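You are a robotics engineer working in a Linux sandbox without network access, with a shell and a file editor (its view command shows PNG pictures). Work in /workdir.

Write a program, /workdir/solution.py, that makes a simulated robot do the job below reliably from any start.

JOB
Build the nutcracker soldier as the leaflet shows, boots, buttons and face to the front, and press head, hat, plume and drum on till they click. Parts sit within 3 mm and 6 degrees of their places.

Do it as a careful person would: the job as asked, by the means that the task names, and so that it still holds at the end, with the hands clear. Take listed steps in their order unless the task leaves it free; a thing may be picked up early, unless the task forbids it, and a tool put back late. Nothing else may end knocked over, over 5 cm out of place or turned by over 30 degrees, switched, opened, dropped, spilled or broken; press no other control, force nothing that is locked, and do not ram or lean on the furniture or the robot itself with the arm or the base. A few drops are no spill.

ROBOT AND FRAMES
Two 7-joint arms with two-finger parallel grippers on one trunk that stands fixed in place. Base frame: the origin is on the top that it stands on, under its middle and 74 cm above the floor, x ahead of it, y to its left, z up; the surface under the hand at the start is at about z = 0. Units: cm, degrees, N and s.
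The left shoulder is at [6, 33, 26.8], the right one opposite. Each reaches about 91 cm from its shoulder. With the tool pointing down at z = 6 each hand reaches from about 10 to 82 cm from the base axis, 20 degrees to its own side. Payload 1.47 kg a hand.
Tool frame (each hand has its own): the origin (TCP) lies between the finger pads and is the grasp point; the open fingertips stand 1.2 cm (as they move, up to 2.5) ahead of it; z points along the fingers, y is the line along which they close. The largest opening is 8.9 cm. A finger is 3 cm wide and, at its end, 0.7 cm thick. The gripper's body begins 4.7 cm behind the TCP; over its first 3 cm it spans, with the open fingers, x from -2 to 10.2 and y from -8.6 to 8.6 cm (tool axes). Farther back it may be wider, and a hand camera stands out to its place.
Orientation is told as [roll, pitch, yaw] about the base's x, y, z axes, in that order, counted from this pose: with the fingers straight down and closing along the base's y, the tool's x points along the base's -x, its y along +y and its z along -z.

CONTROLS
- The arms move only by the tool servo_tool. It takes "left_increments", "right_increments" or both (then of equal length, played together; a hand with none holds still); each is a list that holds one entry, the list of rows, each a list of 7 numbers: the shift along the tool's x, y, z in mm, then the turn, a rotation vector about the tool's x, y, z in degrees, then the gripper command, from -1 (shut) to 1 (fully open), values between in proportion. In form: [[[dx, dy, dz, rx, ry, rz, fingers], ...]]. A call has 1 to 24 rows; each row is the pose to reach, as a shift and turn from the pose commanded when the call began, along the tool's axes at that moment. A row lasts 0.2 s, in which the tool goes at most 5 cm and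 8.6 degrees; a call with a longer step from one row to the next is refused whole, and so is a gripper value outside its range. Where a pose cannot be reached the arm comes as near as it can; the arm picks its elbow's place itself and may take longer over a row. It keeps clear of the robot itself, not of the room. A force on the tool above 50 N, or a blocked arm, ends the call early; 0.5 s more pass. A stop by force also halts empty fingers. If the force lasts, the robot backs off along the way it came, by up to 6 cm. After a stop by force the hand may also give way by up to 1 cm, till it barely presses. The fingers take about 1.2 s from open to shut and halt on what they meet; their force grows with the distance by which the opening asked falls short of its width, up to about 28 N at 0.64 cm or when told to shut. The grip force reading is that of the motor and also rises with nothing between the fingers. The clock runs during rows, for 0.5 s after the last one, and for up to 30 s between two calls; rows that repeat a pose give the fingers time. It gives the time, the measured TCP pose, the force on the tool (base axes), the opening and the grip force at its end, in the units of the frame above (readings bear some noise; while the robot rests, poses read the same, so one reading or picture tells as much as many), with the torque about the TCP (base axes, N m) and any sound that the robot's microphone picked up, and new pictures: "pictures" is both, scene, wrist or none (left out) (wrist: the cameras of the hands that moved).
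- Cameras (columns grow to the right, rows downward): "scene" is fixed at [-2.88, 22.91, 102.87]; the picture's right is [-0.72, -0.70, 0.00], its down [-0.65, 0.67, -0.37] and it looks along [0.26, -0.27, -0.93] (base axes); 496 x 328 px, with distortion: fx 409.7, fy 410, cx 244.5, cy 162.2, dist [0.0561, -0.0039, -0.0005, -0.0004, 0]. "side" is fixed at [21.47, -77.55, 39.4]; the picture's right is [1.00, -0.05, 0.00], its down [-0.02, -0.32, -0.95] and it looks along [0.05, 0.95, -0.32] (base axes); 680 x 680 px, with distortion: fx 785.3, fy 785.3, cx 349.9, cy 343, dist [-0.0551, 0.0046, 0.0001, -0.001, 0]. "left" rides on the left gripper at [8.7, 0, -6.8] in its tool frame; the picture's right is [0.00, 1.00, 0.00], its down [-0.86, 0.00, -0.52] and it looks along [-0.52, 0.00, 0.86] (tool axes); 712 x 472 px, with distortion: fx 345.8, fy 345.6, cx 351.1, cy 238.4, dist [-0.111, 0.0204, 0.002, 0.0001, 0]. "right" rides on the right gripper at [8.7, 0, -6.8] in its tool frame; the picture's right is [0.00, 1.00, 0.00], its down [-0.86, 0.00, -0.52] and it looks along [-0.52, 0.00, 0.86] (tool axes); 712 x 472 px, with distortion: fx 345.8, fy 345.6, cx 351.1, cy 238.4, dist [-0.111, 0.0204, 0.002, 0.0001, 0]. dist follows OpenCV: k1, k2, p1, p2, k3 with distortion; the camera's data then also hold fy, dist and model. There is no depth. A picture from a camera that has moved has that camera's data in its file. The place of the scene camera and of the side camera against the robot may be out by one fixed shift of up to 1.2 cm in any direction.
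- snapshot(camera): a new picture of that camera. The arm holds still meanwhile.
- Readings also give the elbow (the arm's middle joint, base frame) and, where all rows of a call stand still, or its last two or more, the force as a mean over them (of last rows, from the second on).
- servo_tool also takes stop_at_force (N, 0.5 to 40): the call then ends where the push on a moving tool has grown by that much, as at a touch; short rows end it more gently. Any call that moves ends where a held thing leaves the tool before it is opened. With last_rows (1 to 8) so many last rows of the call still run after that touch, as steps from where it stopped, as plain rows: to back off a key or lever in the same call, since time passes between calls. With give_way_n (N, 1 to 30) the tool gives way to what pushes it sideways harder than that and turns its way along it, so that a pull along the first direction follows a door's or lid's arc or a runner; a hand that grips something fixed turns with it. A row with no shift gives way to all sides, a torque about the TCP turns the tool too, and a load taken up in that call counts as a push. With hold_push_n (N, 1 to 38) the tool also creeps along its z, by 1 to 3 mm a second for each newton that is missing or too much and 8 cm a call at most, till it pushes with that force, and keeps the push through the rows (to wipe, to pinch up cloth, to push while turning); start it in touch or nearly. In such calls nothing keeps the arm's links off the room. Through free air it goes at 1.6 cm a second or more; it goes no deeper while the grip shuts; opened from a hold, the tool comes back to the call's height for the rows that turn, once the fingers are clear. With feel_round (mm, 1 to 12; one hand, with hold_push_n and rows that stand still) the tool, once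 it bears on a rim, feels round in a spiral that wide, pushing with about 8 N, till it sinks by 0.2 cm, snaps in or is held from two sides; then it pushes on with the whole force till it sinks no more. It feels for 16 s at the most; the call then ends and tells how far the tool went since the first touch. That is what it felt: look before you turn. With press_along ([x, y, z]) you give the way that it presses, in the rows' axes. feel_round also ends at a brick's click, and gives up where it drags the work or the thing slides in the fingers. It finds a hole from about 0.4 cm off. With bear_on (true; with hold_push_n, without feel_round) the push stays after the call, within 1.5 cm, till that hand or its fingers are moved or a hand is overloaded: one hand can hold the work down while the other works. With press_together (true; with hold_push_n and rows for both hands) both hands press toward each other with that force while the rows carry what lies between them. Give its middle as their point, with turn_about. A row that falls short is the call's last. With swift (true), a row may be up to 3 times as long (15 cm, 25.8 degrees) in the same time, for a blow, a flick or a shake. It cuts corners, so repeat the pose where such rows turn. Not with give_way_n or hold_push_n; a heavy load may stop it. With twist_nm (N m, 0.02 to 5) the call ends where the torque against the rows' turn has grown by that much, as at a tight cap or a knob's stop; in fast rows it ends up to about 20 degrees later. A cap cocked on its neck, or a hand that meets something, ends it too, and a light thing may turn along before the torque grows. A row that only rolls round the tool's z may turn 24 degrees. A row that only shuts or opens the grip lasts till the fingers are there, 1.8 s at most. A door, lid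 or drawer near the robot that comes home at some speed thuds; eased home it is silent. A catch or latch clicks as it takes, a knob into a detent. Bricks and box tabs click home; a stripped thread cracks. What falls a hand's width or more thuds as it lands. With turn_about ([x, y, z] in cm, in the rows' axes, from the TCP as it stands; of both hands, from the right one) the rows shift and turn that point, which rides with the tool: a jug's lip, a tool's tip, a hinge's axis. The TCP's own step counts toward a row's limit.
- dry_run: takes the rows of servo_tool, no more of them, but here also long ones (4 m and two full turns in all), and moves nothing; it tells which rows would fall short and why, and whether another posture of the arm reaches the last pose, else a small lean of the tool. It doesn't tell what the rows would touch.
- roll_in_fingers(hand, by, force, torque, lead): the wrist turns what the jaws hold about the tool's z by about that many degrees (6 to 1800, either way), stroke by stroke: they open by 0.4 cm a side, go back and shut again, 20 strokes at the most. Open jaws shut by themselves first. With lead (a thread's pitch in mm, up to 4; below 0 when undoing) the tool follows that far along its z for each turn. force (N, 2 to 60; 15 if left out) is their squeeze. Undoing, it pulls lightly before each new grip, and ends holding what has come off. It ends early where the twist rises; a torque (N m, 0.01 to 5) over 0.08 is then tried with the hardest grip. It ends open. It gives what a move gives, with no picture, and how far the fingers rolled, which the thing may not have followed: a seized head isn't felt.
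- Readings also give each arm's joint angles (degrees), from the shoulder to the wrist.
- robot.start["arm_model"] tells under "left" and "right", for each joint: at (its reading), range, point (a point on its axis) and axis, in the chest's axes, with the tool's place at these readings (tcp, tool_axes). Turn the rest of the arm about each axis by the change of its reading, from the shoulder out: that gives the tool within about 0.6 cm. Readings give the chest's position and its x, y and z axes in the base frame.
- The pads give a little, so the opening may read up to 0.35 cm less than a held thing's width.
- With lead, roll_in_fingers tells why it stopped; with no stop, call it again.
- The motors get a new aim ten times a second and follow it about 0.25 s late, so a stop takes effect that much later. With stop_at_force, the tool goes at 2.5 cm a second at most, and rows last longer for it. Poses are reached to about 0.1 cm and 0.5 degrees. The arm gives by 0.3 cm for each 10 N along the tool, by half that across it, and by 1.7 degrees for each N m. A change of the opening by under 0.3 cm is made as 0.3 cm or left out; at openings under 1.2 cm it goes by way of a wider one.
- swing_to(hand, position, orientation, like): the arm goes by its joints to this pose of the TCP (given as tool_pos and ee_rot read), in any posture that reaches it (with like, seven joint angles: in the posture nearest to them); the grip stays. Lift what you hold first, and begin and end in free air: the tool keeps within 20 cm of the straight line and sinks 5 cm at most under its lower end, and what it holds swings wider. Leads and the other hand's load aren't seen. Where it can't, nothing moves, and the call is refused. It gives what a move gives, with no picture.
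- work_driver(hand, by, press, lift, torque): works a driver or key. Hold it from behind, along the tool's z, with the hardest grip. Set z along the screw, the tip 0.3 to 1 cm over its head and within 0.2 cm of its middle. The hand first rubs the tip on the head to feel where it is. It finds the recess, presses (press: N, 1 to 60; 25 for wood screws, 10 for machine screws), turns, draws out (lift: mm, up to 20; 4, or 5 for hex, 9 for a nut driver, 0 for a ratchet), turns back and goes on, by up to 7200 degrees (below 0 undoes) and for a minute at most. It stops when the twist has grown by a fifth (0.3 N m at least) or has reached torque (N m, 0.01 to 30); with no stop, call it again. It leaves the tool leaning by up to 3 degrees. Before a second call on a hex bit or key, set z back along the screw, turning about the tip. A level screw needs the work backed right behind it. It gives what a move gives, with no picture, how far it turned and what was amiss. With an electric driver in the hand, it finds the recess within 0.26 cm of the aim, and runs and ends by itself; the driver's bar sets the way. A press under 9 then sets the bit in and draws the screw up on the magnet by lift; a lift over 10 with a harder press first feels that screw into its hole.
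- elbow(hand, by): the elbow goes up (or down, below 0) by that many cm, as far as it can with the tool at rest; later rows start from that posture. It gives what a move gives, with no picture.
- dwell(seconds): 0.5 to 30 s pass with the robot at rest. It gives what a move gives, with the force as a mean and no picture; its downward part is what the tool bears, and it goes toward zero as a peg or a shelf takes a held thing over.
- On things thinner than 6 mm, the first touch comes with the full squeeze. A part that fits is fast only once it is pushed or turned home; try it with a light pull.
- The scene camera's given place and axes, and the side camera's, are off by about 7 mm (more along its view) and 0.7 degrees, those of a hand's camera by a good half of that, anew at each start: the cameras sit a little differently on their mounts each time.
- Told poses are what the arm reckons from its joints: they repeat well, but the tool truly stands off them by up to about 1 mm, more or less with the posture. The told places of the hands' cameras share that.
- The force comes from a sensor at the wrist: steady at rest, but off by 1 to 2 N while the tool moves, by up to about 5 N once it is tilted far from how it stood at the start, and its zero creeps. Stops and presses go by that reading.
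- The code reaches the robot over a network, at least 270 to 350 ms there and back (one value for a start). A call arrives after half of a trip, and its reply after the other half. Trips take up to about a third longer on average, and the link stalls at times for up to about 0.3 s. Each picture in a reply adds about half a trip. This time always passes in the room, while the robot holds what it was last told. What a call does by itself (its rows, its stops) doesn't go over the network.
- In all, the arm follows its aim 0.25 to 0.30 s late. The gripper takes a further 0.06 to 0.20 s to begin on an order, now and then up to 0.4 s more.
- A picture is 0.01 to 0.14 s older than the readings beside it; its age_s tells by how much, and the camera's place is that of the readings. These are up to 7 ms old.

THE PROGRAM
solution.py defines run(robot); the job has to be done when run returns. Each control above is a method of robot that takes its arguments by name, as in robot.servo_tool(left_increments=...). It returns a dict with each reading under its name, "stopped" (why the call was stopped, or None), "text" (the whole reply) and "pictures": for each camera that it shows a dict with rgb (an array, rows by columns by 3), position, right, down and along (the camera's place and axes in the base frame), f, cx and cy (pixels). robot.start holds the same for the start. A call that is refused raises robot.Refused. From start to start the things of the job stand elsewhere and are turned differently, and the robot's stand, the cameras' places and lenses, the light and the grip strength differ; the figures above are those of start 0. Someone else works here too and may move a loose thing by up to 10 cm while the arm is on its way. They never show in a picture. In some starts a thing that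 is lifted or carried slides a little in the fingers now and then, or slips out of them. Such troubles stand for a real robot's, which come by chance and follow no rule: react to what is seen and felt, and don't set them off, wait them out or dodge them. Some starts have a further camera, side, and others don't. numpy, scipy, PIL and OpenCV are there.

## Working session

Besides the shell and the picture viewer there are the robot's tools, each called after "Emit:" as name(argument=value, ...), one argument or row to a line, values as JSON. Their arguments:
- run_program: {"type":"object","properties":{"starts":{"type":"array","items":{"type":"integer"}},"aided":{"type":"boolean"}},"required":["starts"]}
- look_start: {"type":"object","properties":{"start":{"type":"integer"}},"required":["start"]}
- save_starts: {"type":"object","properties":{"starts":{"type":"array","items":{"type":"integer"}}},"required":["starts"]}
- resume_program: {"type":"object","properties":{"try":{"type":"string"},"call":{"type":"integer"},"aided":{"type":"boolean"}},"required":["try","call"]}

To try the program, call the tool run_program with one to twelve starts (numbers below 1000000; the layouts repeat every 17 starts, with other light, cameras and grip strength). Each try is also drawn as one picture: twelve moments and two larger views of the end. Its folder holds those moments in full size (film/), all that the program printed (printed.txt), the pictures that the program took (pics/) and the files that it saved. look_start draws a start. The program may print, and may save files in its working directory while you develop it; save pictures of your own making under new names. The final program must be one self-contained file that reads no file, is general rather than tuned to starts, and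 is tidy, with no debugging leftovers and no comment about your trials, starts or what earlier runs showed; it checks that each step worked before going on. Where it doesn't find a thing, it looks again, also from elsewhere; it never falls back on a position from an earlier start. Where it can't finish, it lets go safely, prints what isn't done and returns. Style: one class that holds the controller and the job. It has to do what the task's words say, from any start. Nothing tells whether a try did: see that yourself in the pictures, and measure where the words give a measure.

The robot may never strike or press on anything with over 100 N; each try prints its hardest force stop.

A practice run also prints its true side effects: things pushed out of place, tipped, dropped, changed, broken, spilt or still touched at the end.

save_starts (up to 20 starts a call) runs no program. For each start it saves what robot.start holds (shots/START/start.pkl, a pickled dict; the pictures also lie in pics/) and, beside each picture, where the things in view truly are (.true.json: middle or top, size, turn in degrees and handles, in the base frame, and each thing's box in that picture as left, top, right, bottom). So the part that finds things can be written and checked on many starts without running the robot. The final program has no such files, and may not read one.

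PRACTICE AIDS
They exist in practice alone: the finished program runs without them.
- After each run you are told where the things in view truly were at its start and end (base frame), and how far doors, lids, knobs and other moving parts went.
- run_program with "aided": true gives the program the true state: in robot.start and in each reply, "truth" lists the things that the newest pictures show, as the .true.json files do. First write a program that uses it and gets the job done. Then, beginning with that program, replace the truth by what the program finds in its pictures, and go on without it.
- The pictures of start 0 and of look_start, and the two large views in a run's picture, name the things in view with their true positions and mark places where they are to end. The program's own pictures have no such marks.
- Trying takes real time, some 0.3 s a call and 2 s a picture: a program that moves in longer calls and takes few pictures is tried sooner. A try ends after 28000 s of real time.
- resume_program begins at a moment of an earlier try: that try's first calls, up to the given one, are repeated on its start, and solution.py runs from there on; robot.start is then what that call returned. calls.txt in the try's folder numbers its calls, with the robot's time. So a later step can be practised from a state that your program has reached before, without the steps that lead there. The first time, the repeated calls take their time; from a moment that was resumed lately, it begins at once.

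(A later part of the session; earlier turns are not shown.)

```bash
cd /workdir/dev; cat p4_job.py
```

```text
    # ------------------------------------------------------------------- keeping track

    def picture(self, hand):
        if hand not in self.state.get("pictures", {}):
            self.state = {**self.state, "pictures": self.call("snapshot", camera=hand)["pictures"]}
        return self.view_from(hand, self.state["pictures"][hand])

    def observe(self, hand):
        """Takes in this hand's newest picture, and notes things that have left their places."""
        view = self.picture(hand)
        self.backdrop([view])
        gain = (view.costs[TABLE] - np.take_along_axis(view.costs, view.behind[None], 0)[0]).clip(-3, 3)
        shown = [(view.owner == number) & ~np.isin(view.behind, (WHITE, SKIN)) for number in range(len(THINGS))]
        for thing, cells in zip(self.things.values(), shown):
            if not (thing.hand or thing.seat or thing.name in REGIONS) and cells.sum() > 250:
                thing.lost |= gain[cells].mean(dtype=float) < -0.5 and self.has_moved(thing, view)
        return view

    def has_moved(self, thing, view):
        """Whether the view shows that a thing is gone from its place, or lies beside it."""
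        self.backdrop([view], skip=[thing.name])
        steps = 0.4 * np.array(list(product(range(-8, 9), range(-8, 9), [0])))
        merit, shown = self.likeness(thing.shape, moved_by([thing.pose] * len(steps), steps), [view], 3)
        near = np.abs(steps).max(1) < 0.5
        area = shown[near].mean()
        if area < 100 or merit[near].max() > max(-0.3 * area, merit.max() - 0.4 * area):
            return False
        return merit.max() > 0.3 * area or self.edges_shown(thing, view) < 0.4

    def edges_shown(self, thing, view):
        """The share of a thing's edges that the view shows where they are expected."""
        pose = thing.pose
        share = self.fit([Record(things=[thing], frame=pose, slack=(0.1, 0.1, 0.1, 1, 1, 3))], [view], (4, 2))[0]
        thing.pose = pose
        return share

    def refind(self, thing, views, within):
        """Looks for a thing round its last place; it stays lost if the views do not show it."""
        last = thing.pose
        region = [(max(low, at - within), min(high, at + within)) for (low, high), at in zip(PARTS_REGION, last[:2, 3])]
        self.backdrop(views, skip=[other.name for other in self.stack(thing) + self.lost_things()])
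        poses = self.guesses(thing, views, region)
        if not thing.shape.tilts:
            poses = poses[:1] @ spins(Z, [0, 180])
            poses = poses[[np.argmin(gap(last, poses)[1])]]
        thing.lost, thing.views, thing.studied = not self.choose(thing, poses, views), list(views), False
        if thing.lost:
            self.shift_stack(thing, last)
            return
        for seat in self.free_seats(thing):
            if np.linalg.norm(self.goal(seat)[:3, 3] - thing.pose[:3, 3]) < 0.8 and thing.pose[2, 2] > 0.97:
                thing.seat, thing.fault = seat, 1.0

    def lost_things(self):
        return [thing for thing in self.things.values() if thing.lost]

    def views_of(self, target, headings, slope=55, distance=26, hands=HANDS):
        """Pictures of a place from these headings, by the loaded hand or else the handier one."""
        views = []
        hands = [hand for hand in HANDS if self.load(hand)] or hands
        for heading in headings:
            plans = []
            for hand in hands:
                poses, grid = self.viewpoints(hand, target, heading + np.arange(-45, 46, 15),
                                              (slope, slope + 15), (distance, distance + 5, distance + 12))
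                balls = self.carried_balls(hand)
                costs = np.abs(grid - [heading, slope, distance]) @ [1 / 30, 1 / 15, 1 / 6] + self.parked(hand)
                costs[self.room(poses, balls, enough=2.0) < 1.5] = np.inf
                plans.append(self.cheapest(hand, poses[:, None], costs, balls, self.parked_balls(OTHER[hand])))
            plan = min(filter(None, plans), key=lambda each: each.cost, default=None)
            if plan and plan.cost < MARGINAL and self.park(OTHER[plan.hand]) and self.travel(plan.hand, plan, "wrist"):
                views.append(self.observe(plan.hand))
        return views

    def recover(self):
        """Finds lost things again, near their last places or else anywhere on the table."""
        for thing in self.lost_things():
            views = self.views_of(thing.pose[:3, 3] * [1, 1, 0], (0, 120, 240))
            if len(views) > 1:
                self.refind(thing, views, 13.0)
        if self.lost_things():
            views = self.survey()
            for thing in self.lost_things():
                self.refind(thing, views, 100.0)

    def facing(self, thing):
        """The heading along which a camera looks at a thing's marks."""
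        toward = thing.pose[:3, :3] @ (0.6 * Z - thing.shape.front[0])
        return np.degrees(np.arctan2(toward[1], toward[0]))

    def study(self, thing):
        """Measures closely which way a loose part is turned, from where its marks show."""
        close = []
        for _ in range(3 * bool(thing.shape.marks)):
            before = thing.pose
            views = self.views_of(transform(before, (0, 0, thing.shape.marks.points[:, 2].mean())),
                                  self.facing(thing) + np.array([-35, 35]), 40, 18)
            thing.lost |= any(self.has_moved(thing, view) for view in views)
            if thing.lost:
                return
            close += views
            thing.views = list(close) if len(close) > 1 else thing.views + views
            self.fit([self.at_rest(thing)], thing.views, (6, 3))
            self.find_spin(thing, thing.views, self.at_rest)
            if gap(before, thing.pose)[1] < 30:
                break
        thing.studied = True

    def inspect(self, thing, view):
        """Corrects a part's pose with a close view, or notes that it is not there."""
        thing.lost |= not thing.seat and self.has_moved(thing, view)
        if not thing.lost:
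            thing.views = thing.views[-7:] + [view]
            self.fit([self.at_rest(thing)], thing.views, (4, 2))

    def held(self, thing, slack=TAKEN):
        """A held part, with its slack across the pads, along the closing line and along its axis."""
        tool, axis = self.tool(thing.hand), thing.pose[:3, 2]
        pads = transform(tool, (0, 0, fingertip(thing.shape.width) - 1.2))
        middle = thing.pose[:3, 3] + axis * (axis @ (pads - thing.pose[:3, 3]))
        across = unit(np.cross(tool[:3, 1], axis))
        return Record(things=[thing], frame=frame(across, np.cross(axis, across), axis, middle), slack=slack)

    def measure_grip(self, thing):
        """Measures how a part that was just taken sits in the fingers, which may have rolled it."""
        view = self.picture(thing.hand)
        self.backdrop([view])
        share = self.fit([self.held(thing, TAKEN * [1, 1, 1, 1, 1, 0.01])], [view], (6, 3))[0]
        eye = transform(inverse(thing.pose), self.camera(view)[:3, 3]) - [0, 0, thing.shape.holds[0]]
        front, easy = thing.shape.front
        if angle_between(eye, front) < 1.3 * easy:
            share = self.find_spin(thing, [view], self.held)
        if share > 0.6:
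            thing.taken = inverse(self.tool(thing.hand)) @ thing.pose
        self.note('grip', untwist(inverse(thing.grip) @ thing.taken))
        self.check_grip(thing, view)

    def check_grip(self, thing, view):
        """Measures whether a part has slid in the fingers, unless other things hide much of it."""
        tool, shown = self.tool(thing.hand), []
        for skip in (THINGS, [thing.name]):
            self.backdrop([view], skip)
            shown.append(self.likeness(thing.shape, thing.pose[None], [view])[1][0])
        if shown[1] < 0.7 * shown[0]:
            self.note('hidden', '%.2f' % (shown[1] / shown[0]))
            return
        before = thing.pose = tool @ thing.taken
        firm, pivot = self.held(thing, FIRM), self.held(thing).frame
        share = self.fit([firm], [view], (4, 3, 2))[0]
        thing.grip = inverse(tool) @ thing.pose
        self.note('firm', '%.2f %.0f' % (share, firm.score), untwist(inverse(thing.taken) @ thing.grip))
        for scales in [(1.0, 0.4, 0.15), (3.0, 1.5, 0.6, 0.2)] * int(share < 0.85):
            steps = np.zeros(6)
            for scale in scales:
                steps = steps + np.insert(self.random.normal(size=(200, 6)), 0, 0, axis=0) * SLIPPED * scale
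                poses = np.array([pivot @ twist(step) @ inverse(pivot) @ before for step in steps])
                merit, area = self.likeness(thing.shape, poses, [view], 2)
                best = np.argmax(merit / (area + 0.3 * shown[1] + 1) - 0.02 * np.sum((steps / SLIPPED / scales[0]) ** 2, 1))
                steps = steps[best]
            thing.pose = poses[best]
            loose = self.held(thing, SLIPPED)
            found = self.fit([loose], [view], (6, 3, 2))[0]
            if found > max(share + 0.12, 0.6) and loose.score > firm.score + 10:
                self.note('SLID', '%.2f %.0f' % (found, loose.score), untwist(inverse(before) @ thing.pose))
                thing.grip = thing.taken = inverse(tool) @ thing.pose
                share, firm = found, loose
            if share > 0.65:
                break
        thing.pose = tool @ thing.grip

    def check_base(self, seat, view):
        """Measures where the base of a seat stands; tells whether it was seen.

        From above the figure hides its plinth, so there it is only shifted, not turned.
        """
        base = self.things[seat.base]
        if not base.seat:
            return self.fit([self.at_rest(base)], [view], (8, 4, 2))[0] > 0.45
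        shares = [self.fit([Record(things=self.stack(thing), frame=base.pose, slack=(give, give, 0.004, 0.02, 0.02, 0.02))],
                           [view], reaches)[0]
                  for thing, give, reaches in ((self.things["plinth"], 0.2, (8, 4)), (base, 0.05, (4, 2)))]
        self.note('base', np.array(shares))
        return max(shares) > 0.45

    def survey_views(self, hand, stations):
        views = []
        self.park(OTHER[hand])
        for x, y, heading in stations:
            pose = shift(x, y, 36) @ turn(Z, heading) @ TOOL_DOWN
            plan = self.cheapest(hand, pose[None, None], np.zeros(1), self.carried_balls(hand),
                                 self.robot_balls(OTHER[hand]))
            if plan and self.travel(hand, plan, "wrist"):
                views.append(self.picture(hand))
        return views

    def survey(self):
        """Pictures of the whole table, from each hand in turn."""
        stations = np.array([(24, 14, 0), (28, 24, 90), (32, 22, 180), (28, 32, 270)])
        return self.survey_views("left", stations) + self.survey_views("right", stations * [1, -1, -1])

    # --------------------------------------------------------------- planning a transfer

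    def goal(self, seat):
        return self.things[seat.base].pose @ seat.offset if seat.base else seat.offset

    def way_out(self, seat):
        return self.goal(seat)[:3, :3] @ seat.way if seat.base else Z

    def tightness(self, tools, thing, wider, least):
        """A cost for each tool pose (..., 4, 4) by the room round a hand that opens at a part."""
        width = thing.shape.width
        closed = hand_balls(width)
        balls = np.vstack([hand_balls(width + wider), closed[closed[:, 2] > fingertip(width) - 0.5]])
        room = self.room(tools, balls, skip=[thing.name])
        return np.where(room > least, np.maximum(0.9 - room, 0) + 5 * np.maximum(0.25 - room, 0), np.inf)

    @staticmethod
    def gape(thing):
        return RELEASE if thing.seat else GAPE

    def pick_paths(self, thing, tools):
        """For grasps (n, 4, 4): look from above, come in along the fingers, grip and lift."""
        balls = hand_balls(thing.shape.width + self.gape(thing))
        back = tools @ shift(z=-7.0)
        lowest = (transform(back, balls[:, :3])[..., 2] - balls[:, 3]).min(-1)
        look = moved_by(back, np.outer(np.maximum(11 - lowest, 0.5), Z))
        return np.stack([look, back, tools @ shift(z=-3.0), tools, moved_by(tools, 4 * Z)], 1)

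    def place_paths(self, seat, tools):
        """For the tool's poses (n, 4, 4) at a seat: look, hover, push home and draw back."""
        goal = self.goal(seat)
        way = self.way_out(seat)
        outward = unit((goal[:3, 3] - transform(self.things["plinth"].pose, (0, 0.8, 0))) * [1, 1, 0])
        aside = 1.2 * outward * (seat.base == "plinth" and abs(seat.offset[0, 3]) > 1)
        hover = moved_by(tools, (seat.depth + 0.4) * way)
        look = moved_by(hover, 2.4 * Z + aside + 4.0 * way * [1, 1, 0])
        return np.stack([look, hover, tools, tools @ shift(z=-6.0)], 1)

    def path_costs(self, hand, thing, paths, wider):
        """What it costs this arm to follow paths (n, k, 4, 4) while the other one is parked."""
        balls = hand_balls(thing.shape.width + wider)
        cost = np.full(len(paths), np.inf)
        clear = self.room(densify(paths, 3.5, 15.0), balls, skip=[thing.name]).min(1) > 0.05
        if clear.any():
            cost[clear] = self.assess(hand, paths[clear], balls, self.parked_balls(OTHER[hand]))[0]
        for failed_hand, tool in self.failures:
            distance, angle = gap(tool, paths[:, -2])
            cost += 4.0 * (failed_hand == hand) * (distance < 2) * (angle < 20)
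        return np.where(cost < MARGINAL, cost, np.inf)

    def plan_transfer(self, thing, seats):
        """The best hand, grasp and seat for a part, or None if no single grasp will do."""
        grasps, own = grasp_choices(thing.shape, thing.pose)
        poses = [thing.pose] + [self.goal(seat) for seat in seats]
        costs, usable = np.full((len(poses),) + own.shape, np.inf), np.isfinite(own)
        costs[0][usable] = own[usable] + self.tightness(poses[0] @ grasps[usable], thing, self.gape(thing), 0.12)
        usable = np.isfinite(costs[0])
        index, pairs, twirls = np.arange(costs.size).reshape(costs.shape), [], []
        for stage, seat in enumerate(seats, 1):
            free = seat.any_spin or (thing.shape.turns_freely and seat.base)
            wanted = np.broadcast_to(usable.any(1, keepdims=True), own.shape) if free else usable
            costs[stage][wanted] = self.tightness(poses[stage] @ grasps[wanted], thing, RELEASE, 0.12)
            twirls += [(stage, twirl) for twirl in range(len(AZIMUTHS) if free else 1)]
        for stage, twirl in twirls:
            both = np.stack([index[0], np.roll(index[stage], twirl, axis=1)], -1)
            best = costs.ravel()[both].sum(-1).argmin(-1)
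            pairs.append(np.take_along_axis(both, best[..., None, None], 2).reshape(-1, 2))
        pairs = np.vstack(pairs)
        pairs = pairs[np.isfinite(costs.ravel()[pairs].sum(1))]
        strain = np.full((2, costs.size), np.nan)
        resting_hand = np.array([[0.4 * self.parked(hand)] for hand in HANDS])
        while len(pairs):
            total = (costs.ravel() + np.nan_to_num(strain, nan=0.5, posinf=np.inf))[:, pairs].sum(2) + resting_hand
            side, best = np.unravel_index(total.argmin(), total.shape)
            if np.isinf(total[side, best]):
                break
            if not np.isnan(strain[side, pairs[best]]).any():
                return Record(hand=HANDS[side], cost=total[side, best], seat=seats[pairs[best, 1] // own.size - 1],
                              grasp=grasps.reshape(-1, 4, 4)[pairs[best, 0]])
            queue = pairs[np.argsort(total[side])[:np.isfinite(total[side]).sum()]].ravel()
            queue = np.array(list(dict.fromkeys(queue[np.isnan(strain[side, queue])]))[:48])
            for stage in np.unique(queue // own.size):
                some = queue[queue // own.size == stage]
                tools = poses[stage] @ grasps.reshape(-1, 4, 4)[some % own.size]
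                paths = self.place_paths(seats[stage - 1], tools) if stage else self.pick_paths(thing, tools)
                strain[side, some] = self.path_costs(HANDS[side], thing, paths, RELEASE if stage else self.gape(thing))
        return None

    def open_spots(self, thing):
        """The freest place of the table on either side of the robot."""
        places = np.stack(np.meshgrid(np.arange(16, 46, 2), np.arange(-24, 37, 2), [2.0]), -1).reshape(-1, 3)
        room = distance_to(self.obstacles([thing.name]) + STAND, places, 15.0) - 0.05 * np.abs(places[:, 0] - 28)
        best = [np.argmax(room - 100 * (side * places[:, 1] < 0)) for side in (1, -1)]
        return [shift(*places[k, :2]) for k in best if room[k] > thing.shape.height / 2 + 2]

    def stands(self, thing):
        """Seats in which a part can stand upright to be gripped anew: the rack, or the table."""
        if thing.kind not in RACK_HOLES:
            return [seat_on(None, spot, 0.3, any_spin=True) for spot in self.open_spots(thing)]
        y, z = RACK_HOLES[thing.kind]
        seats = [seat_on("rack", shift(x, y, z), RACK_TOP - z, any_spin=True) for x in (-3, 3)]
        mouths = np.array([transform(self.goal(seat), (0, 0, seat.depth + 1)) for seat in seats])
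        return [seat for seat, room in zip(seats, distance_to(self.obstacles(["rack"]), mouths)) if room > 2.5]

    def beds(self, thing):
        """Seats in which a part that lies is laid down again in the open, at any heading."""
        spin = np.degrees(np.arctan2(*thing.pose[2, :2]))
        poses = resting(thing.shape, np.array([(0, 0, 0, tilt, spin) for tilt in range(75, 106)], float))
        lying = poses[transform(poses, (0, 0, thing.shape.height / 2))[:, 2].argmin()]
        return [seat_on(None, spot @ heading @ lying, 0.3)
                for spot in self.open_spots(thing) for heading in spins(Z, np.arange(0, 360, 45))]

    def plan_from(self, thing, pose, seats):
        """What it would cost to take a part from this pose to one of the seats."""
        actual, thing.pose = thing.pose, pose
        plan = self.plan_transfer(thing, seats)
        thing.pose = actual
        return plan.cost if plan else np.inf

    def plan_step(self, thing, seats):
        """The next transfer of a part: to one of its seats, or to where it can be gripped anew."""
        plans = [self.plan_transfer(thing, seats)]
        if plans[0] and plans[0].cost < 5.5:
            return plans[0]
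        stands = self.stands(thing)
        plans.append(self.plan_transfer(thing, stands))
        if plans[1]:
            plans[1].cost += 3.5
        elif not plans[0] and abs(thing.pose[2, 2]) < 0.97:
            for bed in self.beds(thing):
                plans.append(self.plan_transfer(thing, [bed]))
                if plans[-1]:
                    plans[-1].cost += min(self.plan_from(thing, bed.offset, seats),
                                          self.plan_from(thing, bed.offset, stands) + 3.5)
        return min((plan for plan in plans if plan and np.isfinite(plan.cost)),
                   key=lambda plan: plan.cost, default=None)

    def first_of(self, parts, seats):
        """Which of two like parts goes first, and into which seat, so that both go most easily."""
        if len(parts) == 1:
            return parts[0], seats
        options = []
        for (first, second), (mine, other) in product((parts, parts[::-1]), (seats, seats[::-1])):
            actual, cost = first.pose, min(self.plan_from(first, first.pose, [mine]), 9)
            if cost == 9 and not self.plan_transfer(first, self.stands(first)):
                cost = 20
            first.pose = self.goal(mine)
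            options.append((cost + min(self.plan_from(second, second.pose, [other]), 9), first, [mine]))
            first.pose = actual
        return min(options, key=lambda option: option[0])[1:]
```

```bash
cd /workdir/dev; cat p5_do.py; cat dev.py final.py stub.py
```

```text
    # ---------------------------------------------------------------------------- taking

    def start_of(self, hand, paths, costs):
        """Goes to the start of the best of these paths, for a picture; gives its index or None."""
        self.park(OTHER[hand])
        plan = self.cheapest(hand, paths, costs, self.carried_balls(hand), self.robot_balls(OTHER[hand]))
        return plan.index if plan and self.travel(hand, plan, "wrist") else None

    def back_off(self, hand, distance):
        self.move(hand, [self.aim[hand] @ shift(z=-distance)], pace=1.0)

    def take(self, thing, plan):
        """Grips a part as planned; tells whether it is in the hand."""
        hand, width, planned = plan.hand, thing.shape.width, thing.pose @ plan.grasp
        self.set_fingers(hand, width + self.gape(thing))
        if self.start_of(hand, self.pick_paths(thing, planned[None]), np.zeros(1)) is None:
            self.failures.append((hand, planned))
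            return False
        self.inspect(thing, self.observe(hand))
        distance, angle = gap(planned, thing.pose @ plan.grasp)
        self.note('inspect', '%.2f %.1f' % (distance, angle), [t.name for t in self.lost_things()])
        if self.lost_things() or distance > 0.4 or angle > 6:
            return False
        path = self.pick_paths(thing, (thing.pose @ plan.grasp)[None])[0]
        self.move(hand, path[1:3], pace=2.5, pictures="wrist")
        if self.arrived(hand, path[2]):
            thing.lost = not thing.seat and self.has_moved(thing, self.picture(hand))
            if thing.lost:
                self.note('moved late')
                self.back_off(hand, 4.0)
                return False
            untouched = self.move(hand, path[3:4], pace=0.5, stop_at_force=6)
            if untouched and self.arrived(hand, path[3]):
                self.set_fingers(hand, 0.0)
                if -0.45 < self.opening(hand) - width < 0.3:
                    thing.hand, thing.views, thing.studied = hand, [], False
                    thing.grip = thing.taken = self.centred(thing)
                    return True
                self.set_fingers(hand, width + self.gape(thing))
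                untouched = False
            thing.lost = not (untouched or thing.seat)
            self.move(hand, path[1:2], pace=1.0)
        self.note('take failed', self.opening(hand))
        self.failures.append((hand, planned))
        return False

    def centred(self, thing):
        """A part's place in the hand once the fingers have pushed its axis to their middle."""
        into_tool = inverse(self.tool(thing.hand))
        found = into_tool @ self.held(thing).frame
        axis = unit(found[:3, 2] * [1, 0, 1])
        wanted = frame(np.cross(Y, axis), Y, axis, found[:3, 3] * [1, 0, 1])
        return wanted @ inverse(found) @ into_tool @ thing.pose

    def let_go(self, thing, pose):
        """Opens the hand that holds a part, which then stands at this pose, and draws back."""
        hand, thing.hand = thing.hand, None
        self.shift_stack(thing, pose)
        self.set_fingers(hand, thing.shape.width + RELEASE)
        self.back_off(hand, 6.0)

    # --------------------------------------------------------------------------- placing

    def short_of(self, thing, seat):
        """How far a part still is from home, along its joint."""
        joint = (0, 0, thing.shape.joint)
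        return self.way_out(seat) @ (transform(thing.pose, joint) - transform(self.goal(seat), joint))

    def carry_to(self, thing, seats):
        """Carries a held part to over the handiest of the seats; gives it and the part's turn in it."""
        hand, options, paths, costs = thing.hand, [], [], []
        for seat in seats:
            twirls = spins(Z, AZIMUTHS if seat.any_spin or (thing.shape.turns_freely and seat.base) else [0])
            tools = self.goal(seat) @ twirls @ inverse(thing.grip)
            options += [(seat, twirl) for twirl in twirls]
            paths += list(self.place_paths(seat, tools))
            costs += list(self.tightness(tools, thing, RELEASE, 0.0))
        index = self.start_of(hand, np.array(paths), np.array(costs)) if options else None
        return None if index is None or not thing.hand else options[index]

    def line_up(self, thing, seat, twirl, offset):
        """Brings a held part just before its seat by sight; gives the tool's pose for it at home."""
        hand = thing.hand
        for look in range(4):
            view = self.observe(hand)
            self.check_grip(thing, view)
            seen = not seat.base or self.check_base(seat, view)
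            home = moved_by(self.goal(seat) @ twirl @ inverse(thing.grip), offset)
            hover = self.place_paths(seat, home[None])[0, 1]
            self.note('line', seen, untwist(inverse(self.goal(seat) @ twirl) @ thing.pose), untwist(inverse(thing.taken) @ thing.grip))
            if not seen or self.tightness(home, thing, RELEASE, -0.1) == np.inf:
                return None
            distance, angle = gap(self.aim[hand], hover)
            if look and distance < 0.07 and angle < 1.5:
                break
            if not (self.move(hand, [hover], pace=0.6, pictures="wrist", stop_at_force=5) and thing.hand):
                return None
        return home

    def lower_in(self, thing, seat, home):
        """Lowers a held part into its joint, and stirs it where it meets the rim; tells whether it went in."""
        hand, rim = thing.hand, max(seat.depth - 0.3, 0.5)
        self.move(hand, [moved_by(home, (seat.depth - 0.45) * Z)], pace=0.15, stop_at_force=3)
        self.note('in', untwist(inverse(home) @ self.tool(hand)), '%.2f' % self.short_of(thing, seat))
        if thing.hand and rim < self.short_of(thing, seat) < seat.depth + 0.2:
            self.servo(hand, moved_by([self.aim[hand]] * len(STIRRING), STIRRING), pictures="none",
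                       hold_push_n=3, press_along=(-self.aim[hand][2, :3]).tolist())
            self.note('stirred', '%.2f' % self.short_of(thing, seat))
        if not thing.hand or self.short_of(thing, seat) > rim:
            return False
        self.move(hand, [moved_by(home, -0.1 * Z)], pace=0.15, stop_at_force=4)
        self.note('home', '%.2f' % self.short_of(thing, seat))
        return bool(thing.hand)

    def slide_in(self, thing, seat, home):
        """Slides an arm's peg into the coat, watching that the figure does not give way instead.

        Tells whether it went in far enough to hold. Pulling a tight peg out again would lift the coat.
        """
        hand, coat, way, rest = thing.hand, self.things[seat.base], self.way_out(seat), self.force(thing.hand)
        upright, foot = coat.pose, self.things["plinth"].pose @ shift(0, 0.8, PLINTH_TOP)
        for left in (1.2, 0.8, 0.35, -0.1):
            self.move(hand, [moved_by(home, left * way)], pace=0.15, pictures="wrist", stop_at_force=5)
            if not thing.hand:
                break
            view = self.picture(hand)
            self.backdrop([view])
            self.fit([Record(things=[coat], frame=foot, slack=(0.05, 0.05, 0.02, 0.5, 2.0, 0.1))], [view], (20, 10, 4, 2))
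            short = self.short_of(thing, seat)
            self.note('slide', left, '%.2f' % short, untwist(inverse(upright) @ coat.pose), self.force(hand) - rest)
            if short - left > 0.33:
                break
        coat.pose = upright
        if thing.hand and 0.2 < short < 1.0:
            self.move(hand, [moved_by(home, short * way)], pace=0.15)
        return bool(thing.hand) and short < 1.0

    def press(self, hand, home, most):
        """Presses down, from a touch near the tool's home pose, till a click; tells if there was one."""
        snaps, rest = self.snaps, self.force(hand)
        for _ in range(9):
            offset = self.tool(hand)[:3, 3] - home[:3, 3]
            if self.snaps > snaps or self.force(hand)[2] - rest[2] > most or offset[2] < -0.8:
                break
            self.move(hand, [moved_by(self.aim[hand], [*(-0.7 * offset[:2]), -0.17])], pace=0.1)
            self.note('press', self.tool(hand)[:3, 3] - home[:3, 3], self.force(hand) - rest, self.state.get('heard'))
        self.move(hand, [moved_by(home, (self.tool(hand)[2, 3] - home[2, 3] + 0.05) * Z)], pace=0.3)
        return self.snaps > snaps

    def put(self, thing, seats):
        """Puts a held part into one of the seats and lets go; tells whether that worked."""
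        hand, chosen = thing.hand, self.carry_to(thing, seats)
        if not chosen:
            return False
        (seat, twirl), snaps = chosen, self.snaps
        sideways = thing.kind == "arm" and seat.base == "coat"
        for offset in ARM_OFFSETS if sideways else PEG_OFFSETS:
            home = self.line_up(thing, seat, twirl, self.things["plinth"].pose[:3, :3] @ offset)
            if home is None:
                return False
            if (self.slide_in if sideways else self.lower_in)(thing, seat, home):
                break
            self.move(hand, self.place_paths(seat, home[None])[0, 1:2], pace=0.3, pictures="wrist")
            if not thing.hand:
                return False
        else:
            return False
        if seat.clicks and thing.shape.turns_freely and self.snaps == snaps:
            self.press(hand, home, 13)
        if not thing.hand:
            return False
        thing.clicked, short = seat.clicks and self.snaps > snaps, self.short_of(thing, seat)
        self.let_go(thing, moved_by(self.goal(seat) @ twirl, short * (short > 0.2) * self.way_out(seat)))
        if any(seat is each for each in STEPS[thing.kind]):
            thing.seat, thing.fault, thing.corrections = seat, 0.0, 0
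        else:
            thing.lost = True
        return True

    def set_down(self, thing):
        """Lowers a held part onto the table in the open, as it hangs, and lets go."""
        hand, balls = thing.hand, self.carried_balls(thing.hand)
        tools = spins(Z, AZIMUTHS) @ self.tool(hand)
        tools[:, :3, 3] = 0
        tools[:, 2, 3] = (balls[:, 3] - transform(tools, balls[:, :3])[..., 2]).max(-1)
        tools = np.reshape([spot @ tools for spot in self.open_spots(thing)], (-1, 4, 4))
        paths = np.stack([moved_by(tools, 3 * Z), moved_by(tools, 0.5 * Z)], 1)
        self.start_of(hand, paths, np.where(self.room(paths[:, 1], balls) > 0.2, 0.0, np.inf))
        height = (transform(self.tool(hand), balls[:, :3])[:, 2] - balls[:, 3]).min()
        self.move(hand, [moved_by(self.aim[hand], -(height + 0.3) * Z)], pace=0.4, stop_at_force=3)
        if thing.hand:
            self.let_go(thing, shift(*thing.pose[:2, 3]))
        thing.seat, thing.lost = None, True

    def deliver(self, thing, seat):
        """Lifts a gripped part and puts it into a seat, or else down in a safe place."""
        hand = thing.hand
        self.move(hand, [moved_by(self.aim[hand], 4 * Z)], pace=1.0, pictures="wrist")
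        if thing.hand:
            self.measure_grip(thing)
        for _ in range(2):
            if not thing.hand or self.put(thing, [seat]):
                return
            self.note('put failed')
            if thing.hand:
                self.move(hand, [moved_by(self.aim[hand], 1.5 * self.way_out(seat) + 3 * Z)], pace=1.0)
                self.audit(self.things["plinth"])
                self.recover()
        self.failures.append((hand, self.goal(seat) @ inverse(thing.grip)))
        if thing.hand and not self.put(thing, self.stands(thing)) and thing.hand:
            self.set_down(thing)

    def press_with_fingertips(self, thing):
        """Presses a part home from above."""
        height, opening = PRESS_AT[thing.kind]
        tools = (thing.pose @ shift(z=height) @ spins(Z, AZIMUTHS) @ TOOL_DOWN @ shift(z=-fingertip(opening)))
        paths = np.stack([moved_by(tools, 4 * Z), moved_by(tools, 0.8 * Z), tools], 1)
        balls = hand_balls(opening)
        room = self.room(tools, balls, skip=[thing.name])
        costs = np.where(room > 0.2, -room, np.inf)
        plans = [self.cheapest(hand, paths, costs, balls, self.parked_balls(OTHER[hand])) for hand in HANDS]
        plan = min(filter(None, plans), key=lambda each: each.cost + self.parked(each.hand), default=None)
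        if plan:
            hand, snaps = plan.hand, self.snaps
            self.set_fingers(hand, opening)
            if self.start_of(hand, plan.path[None], np.zeros(1)) is not None:
                self.move(hand, plan.path[1:2], pace=1.0, stop_at_force=4)
                self.move(hand, plan.path[2:], pace=0.15, stop_at_force=3)
                thing.clicked = self.snaps > snaps or self.press(hand, plan.path[2], 30)
                self.shift_stack(thing, moved_by(thing.pose, -thing.clicked * self.short_of(thing, thing.seat) * Z))
                self.back_off(hand, 5.0)

    def straighten(self, thing):
        """Grips a part that is in its seat, and turns and pushes it to its place."""
        seat, plan = thing.seat, self.plan_transfer(thing, [thing.seat])
        if plan and (plan.cost < 5 or thing.fault > 1.5) and self.take(thing, plan):
            twirl = turn(Z, self.deviation(thing)[2] * thing.shape.turns_freely)
            pose = moved_by(self.goal(seat) @ twirl, seat.clicks * self.short_of(thing, seat) * Z)
            home = moved_by(pose @ inverse(thing.grip), 0.07 * Z)
            self.move(plan.hand, [home], pace=0.3, stop_at_force=8)
            self.move(plan.hand, [moved_by(home, -0.15 * self.way_out(seat))], pace=0.15, stop_at_force=6)
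            if thing.hand:
                self.let_go(thing, pose)

    # ------------------------------------------------------------------------- the job

    def audit(self, thing):
        """Looks at the figure from its front and measures a part, or for the plinth all parts."""
        plinth = self.things["plinth"]
        whole, front = thing is plinth, np.degrees(np.arctan2(*plinth.pose[1::-1, 1]))
        target = transform(thing.pose, (0, 0, 10.0 if whole else min(thing.shape.height / 2, 2.5)))
        views = self.views_of(target, front + np.array([-25, 25]), 35, 27 if whole else 20)
        if not views:
            return
        self.backdrop(views)
        plinth.lost = self.fit([self.at_rest(plinth)], views, (8, 4, 2))[0] < 0.4
        for part in [] if plinth.lost else self.stack(plinth)[1:]:
            if part.seat and (whole or part is thing or (thing.seat and part.name == thing.seat.base)):
                self.measure(part, views)

    def deviation(self, part):
        """How a seated part is off its place: the shift of its joint, its tilt and its spin."""
        joint = shift(z=part.shape.joint)
        off = inverse(self.goal(part.seat) @ joint) @ part.pose @ joint
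        return off[:3, 3], angle_between(off[:3, 2], Z), np.degrees(np.arctan2(off[1, 0], off[0, 0]))

    def measure(self, part, views):
        """Finds what share of its tolerance a seated part is off its place, or that it is gone."""
        goal, fits = self.goal(part.seat), []
        for pose in [part.pose] + [goal] * int(np.linalg.norm(self.deviation(part)[0]) > 0.15):
            self.shift_stack(part, pose)
            fits.append((self.fit([self.at_rest(part)], views, (8, 4, 2))[0], part.pose))
        share, pose = max(fits, key=lambda each: each[0])
        self.shift_stack(part, pose)
        if part.kind in ("leg", "head") and not part.clicked:
            share = self.find_spin(part, views, self.at_rest)
        if share < 0.45 and any(self.has_moved(part, view) for view in views):
            self.note('gone', part.name, share)
            for rider in self.stack(part):
                rider.seat, rider.clicked, rider.lost = None, False, True
            return
        away, tilt, spin = self.deviation(part)
        waits = part.seat.clicks and not part.clicked
        lean = np.radians(tilt) * abs(part.shape.height / 2 - part.shape.joint)
        part.fault = max(np.linalg.norm(away * [1, 1, not waits]) / 0.3, lean / 0.3,
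                         np.hypot(tilt, spin * (not part.shape.turns_freely)) / 6)
        part.views = list(views) if self.needs_work(part) else []
        self.note('audit', part.name, '%.2f' % share, away, 't %.1f s %.1f' % (tilt, spin * (not part.shape.turns_freely)), '%.2f' % part.fault)
        if part.fault < 0.8 and not self.needs_work(part):
            self.shift_stack(part, goal @ turn(Z, spin))

    def crooked(self, part):
        """Whether a seated part is worth a correction. The parts that others are lined up with
        are set closely while they can still be reached, and so is the head before it clicks."""
        next_one = {"leg": "coat", "coat": "head", "head": "hat"}.get(part.kind)
        limit = 0.8 if not next_one or self.things[next_one].seat else 0.45
        return part.fault > limit and part.corrections < 3 and not part.clicked

    def needs_work(self, part):
        return not part.seat or self.crooked(part) or (part.seat.clicks and not part.clicked and part.corrections < 6)

    def work_on(self, thing, seats):
        """Does the next thing that this part needs."""
        if not thing.seat:
            if not thing.studied:
                self.study(thing)
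            plan = None if thing.lost else self.plan_step(thing, seats)
            self.note('plan', plan and (plan.hand, plan.seat.base, round(plan.cost, 1), untwist(plan.grasp)))
            if plan and self.take(thing, plan):
                self.deliver(thing, plan.seat)
        else:
            (self.straighten if self.crooked(thing) else self.press_with_fingertips)(thing)
            thing.corrections += 1
        if thing.seat:
            self.audit(thing)

    def look_round(self):
        for hand in HANDS:
            self.move(hand, [moved_by(self.aim[hand], max(37 - self.aim[hand][2, 3], 0.1) * Z)])
        views = self.survey()
        self.find_all(views)
        for _ in range(3):
            if self.lost_things():
                views = []
                self.recover()
            top = transform(self.things["plinth"].pose, (0, 0, PLINTH_TOP))
            for hand in HANDS:
                views += self.views_of(top, (0, 180), 80, 14, [hand]) + self.views_of(top, (45,), 35, 20, [hand])
            if not self.lost_things():
                break
        self.calibrate(views, (8, 4, 2, 2))
        self.note('mount', *[untwist(inverse(CAMERA_MOUNT) @ self.mount[hand]) for hand in HANDS])

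    def next_part(self):
        """The first part in the leaflet's order that needs work, with the seats it may take."""
        for kind in STEPS:
            parts = [thing for thing in self.things.values() if thing.kind == kind and self.needs_work(thing)]
            for part in parts:
                if part.seat:
                    return part, [part.seat]
            if parts:
                return self.first_of(parts, self.free_seats(parts[0]))
        return None, []

    def build(self):
        checked = False
        for _ in range(24):
            self.checkpoint('next')
            self.recover()
            thing, seats = self.next_part()
            if not thing and checked:
                break
            checked = not thing
            if checked:
                self.audit(self.things["plinth"])
                continue
            for _ in range(14):
                self.checkpoint(thing.name)
                self.work_on(thing, seats)
                self.recover()
                if thing.hand or not self.needs_work(thing):
                    break
            if not thing.seat:
                break

    def finish(self):
        """Puts down what the hands still hold, takes them clear and tells how the job stands."""
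        for hand in HANDS:
            if self.load(hand):
                self.set_down(self.load(hand))
            self.park(hand)
        undone = [thing.name for thing in self.things.values() if thing.kind in STEPS
                  and (not thing.seat or thing.fault > 1 or thing.clicked != thing.seat.clicks)]
        print("Not done: " + ", ".join(undone) if undone else "The soldier is built.")

    def do_job(self):
        try:
            self.look_round()
            self.build()
        except self.robot.Refused as refusal:
            print("A call was refused:", refusal)
        finally:
            self.finish()


def run(robot):
    Builder(robot).do_job()
from core import *
import pickle,time,sys,os,glob,traceback,warnings; warnings.simplefilter('ignore')
np.set_printoptions(precision=2,suppress=True,linewidth=220)
ALLSEATS=[s for v in STEPS.values() for s in v]
class Dev(Builder):
    def __init__(s,robot):
        super().__init__(robot); s.log=open('log.pkl','wb'); s.first=robot.start; pickle.dump(('start',{k:v for k,v in robot.start.items() if k!='pictures'}),s.log); s.tag='survey'; s.n=0; s.out=open('notes.txt','w'); s.t0=time.time()
    def note(s,*a):
        a=[x if not isinstance(x,tuple) else ' '.join(map(str,x)) for x in a]
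        print('%d %.0f'%(s.n,s.state['clock']),s.tag,*a,file=s.out,flush=True)
    def call(s,control,**a):
        s.n+=1
        try: r=super().call(control,**a)
        except s.robot.Refused as e: s.note('REFUSED',control,e,{k:np.round(v,1) for k,v in a.items() if k in('position','orientation','like')}); raise
        pickle.dump((s.tag,dict(r,n=s.n,args=(control,a),belief={k:(t.pose,t.hand) for k,t in s.things.items()},mount=dict(s.mount))),s.log); s.log.flush()
        if r.get('stopped'): s.note('STOP',r['stopped'][:70] if 'as was asked' not in r['stopped'] else 'touch')
        if r.get('heard'): s.note('HEARD',r['heard'])
        return r
    def recover(s):
        if s.lost_things():
            s.note('recover',[t.name for t in s.lost_things()]); super().recover(); s.note('still lost',[t.name for t in s.lost_things()])
    def checkpoint(s,tag):
        s.tag=tag
        T={k:{a:(v if a!='seat' or v is None else [i for i,x in enumerate(ALLSEATS) if x is v][0]) for a,v in vars(t).items() if a not in('shape','views')} for k,t in s.things.items()}
        pickle.dump((T,s.mount,s.asked,s.aim),open('cp%d.pkl'%s.n,'wb'))
    def restore(s,folder,n):
        T,s.mount,s.asked,s.aim=pickle.load(open(f'{folder}/cp{n}.pkl','rb')); s.n=n
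        for k,t in T.items():
            vars(s.things[k]).update(t,studied=False)
            if t['seat'] is not None: s.things[k].seat=ALLSEATS[t['seat']]
def run(robot,Dev=Dev):
    resumed=robot.start['clock']>0
    if resumed:
        folder,n=open('/workdir/dev/resume.txt').read().split(); folder='/workdir/runs/'+folder; now=robot.start
        b=Dev(Record(start=pickle.load(open(folder+'/start.pkl','rb')))); b.robot=robot; b.state=now; b.restore(folder,int(n)); pickle.dump(b.first,open('start.pkl','wb'))
    else: b=Dev(robot); pickle.dump(robot.start,open('start.pkl','wb'))
    try:
        if not resumed: b.look_round()
        b.build(); b.finish()
    except Exception: print(traceback.format_exc()[-900:])
    finally:
        import resource; print('real %.0f cpu %.0f mem %.0f'%(time.time()-b.t0,time.process_time(),resource.getrusage(0).ru_maxrss/1e3))
"""core.py without its development notes -> final solution"""
import ast,re,sys
src=open('/workdir/dev/core.py').read().split('\n'); drop=set()
for n in ast.walk(ast.parse('\n'.join(src))):
    if isinstance(n,ast.Expr) and isinstance(n.value,ast.Call) and isinstance(n.value.func,ast.Attribute) and n.value.func.attr in('note','checkpoint'):
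        drop|=set(range(n.lineno-1,n.end_lineno))
out='\n'.join(l for i,l in enumerate(src) if i not in drop)
ast.parse(out); assert 'self.note' not in out and 'checkpoint' not in out
open(sys.argv[1] if len(sys.argv)>1 else '/workdir/solution.py','w').write(out)
print(len(out.split('\n')),'lines; longest',max(map(len,out.split('\n'))))
import sys
sys.path.insert(0,'/workdir/dev')
from dev import run
```

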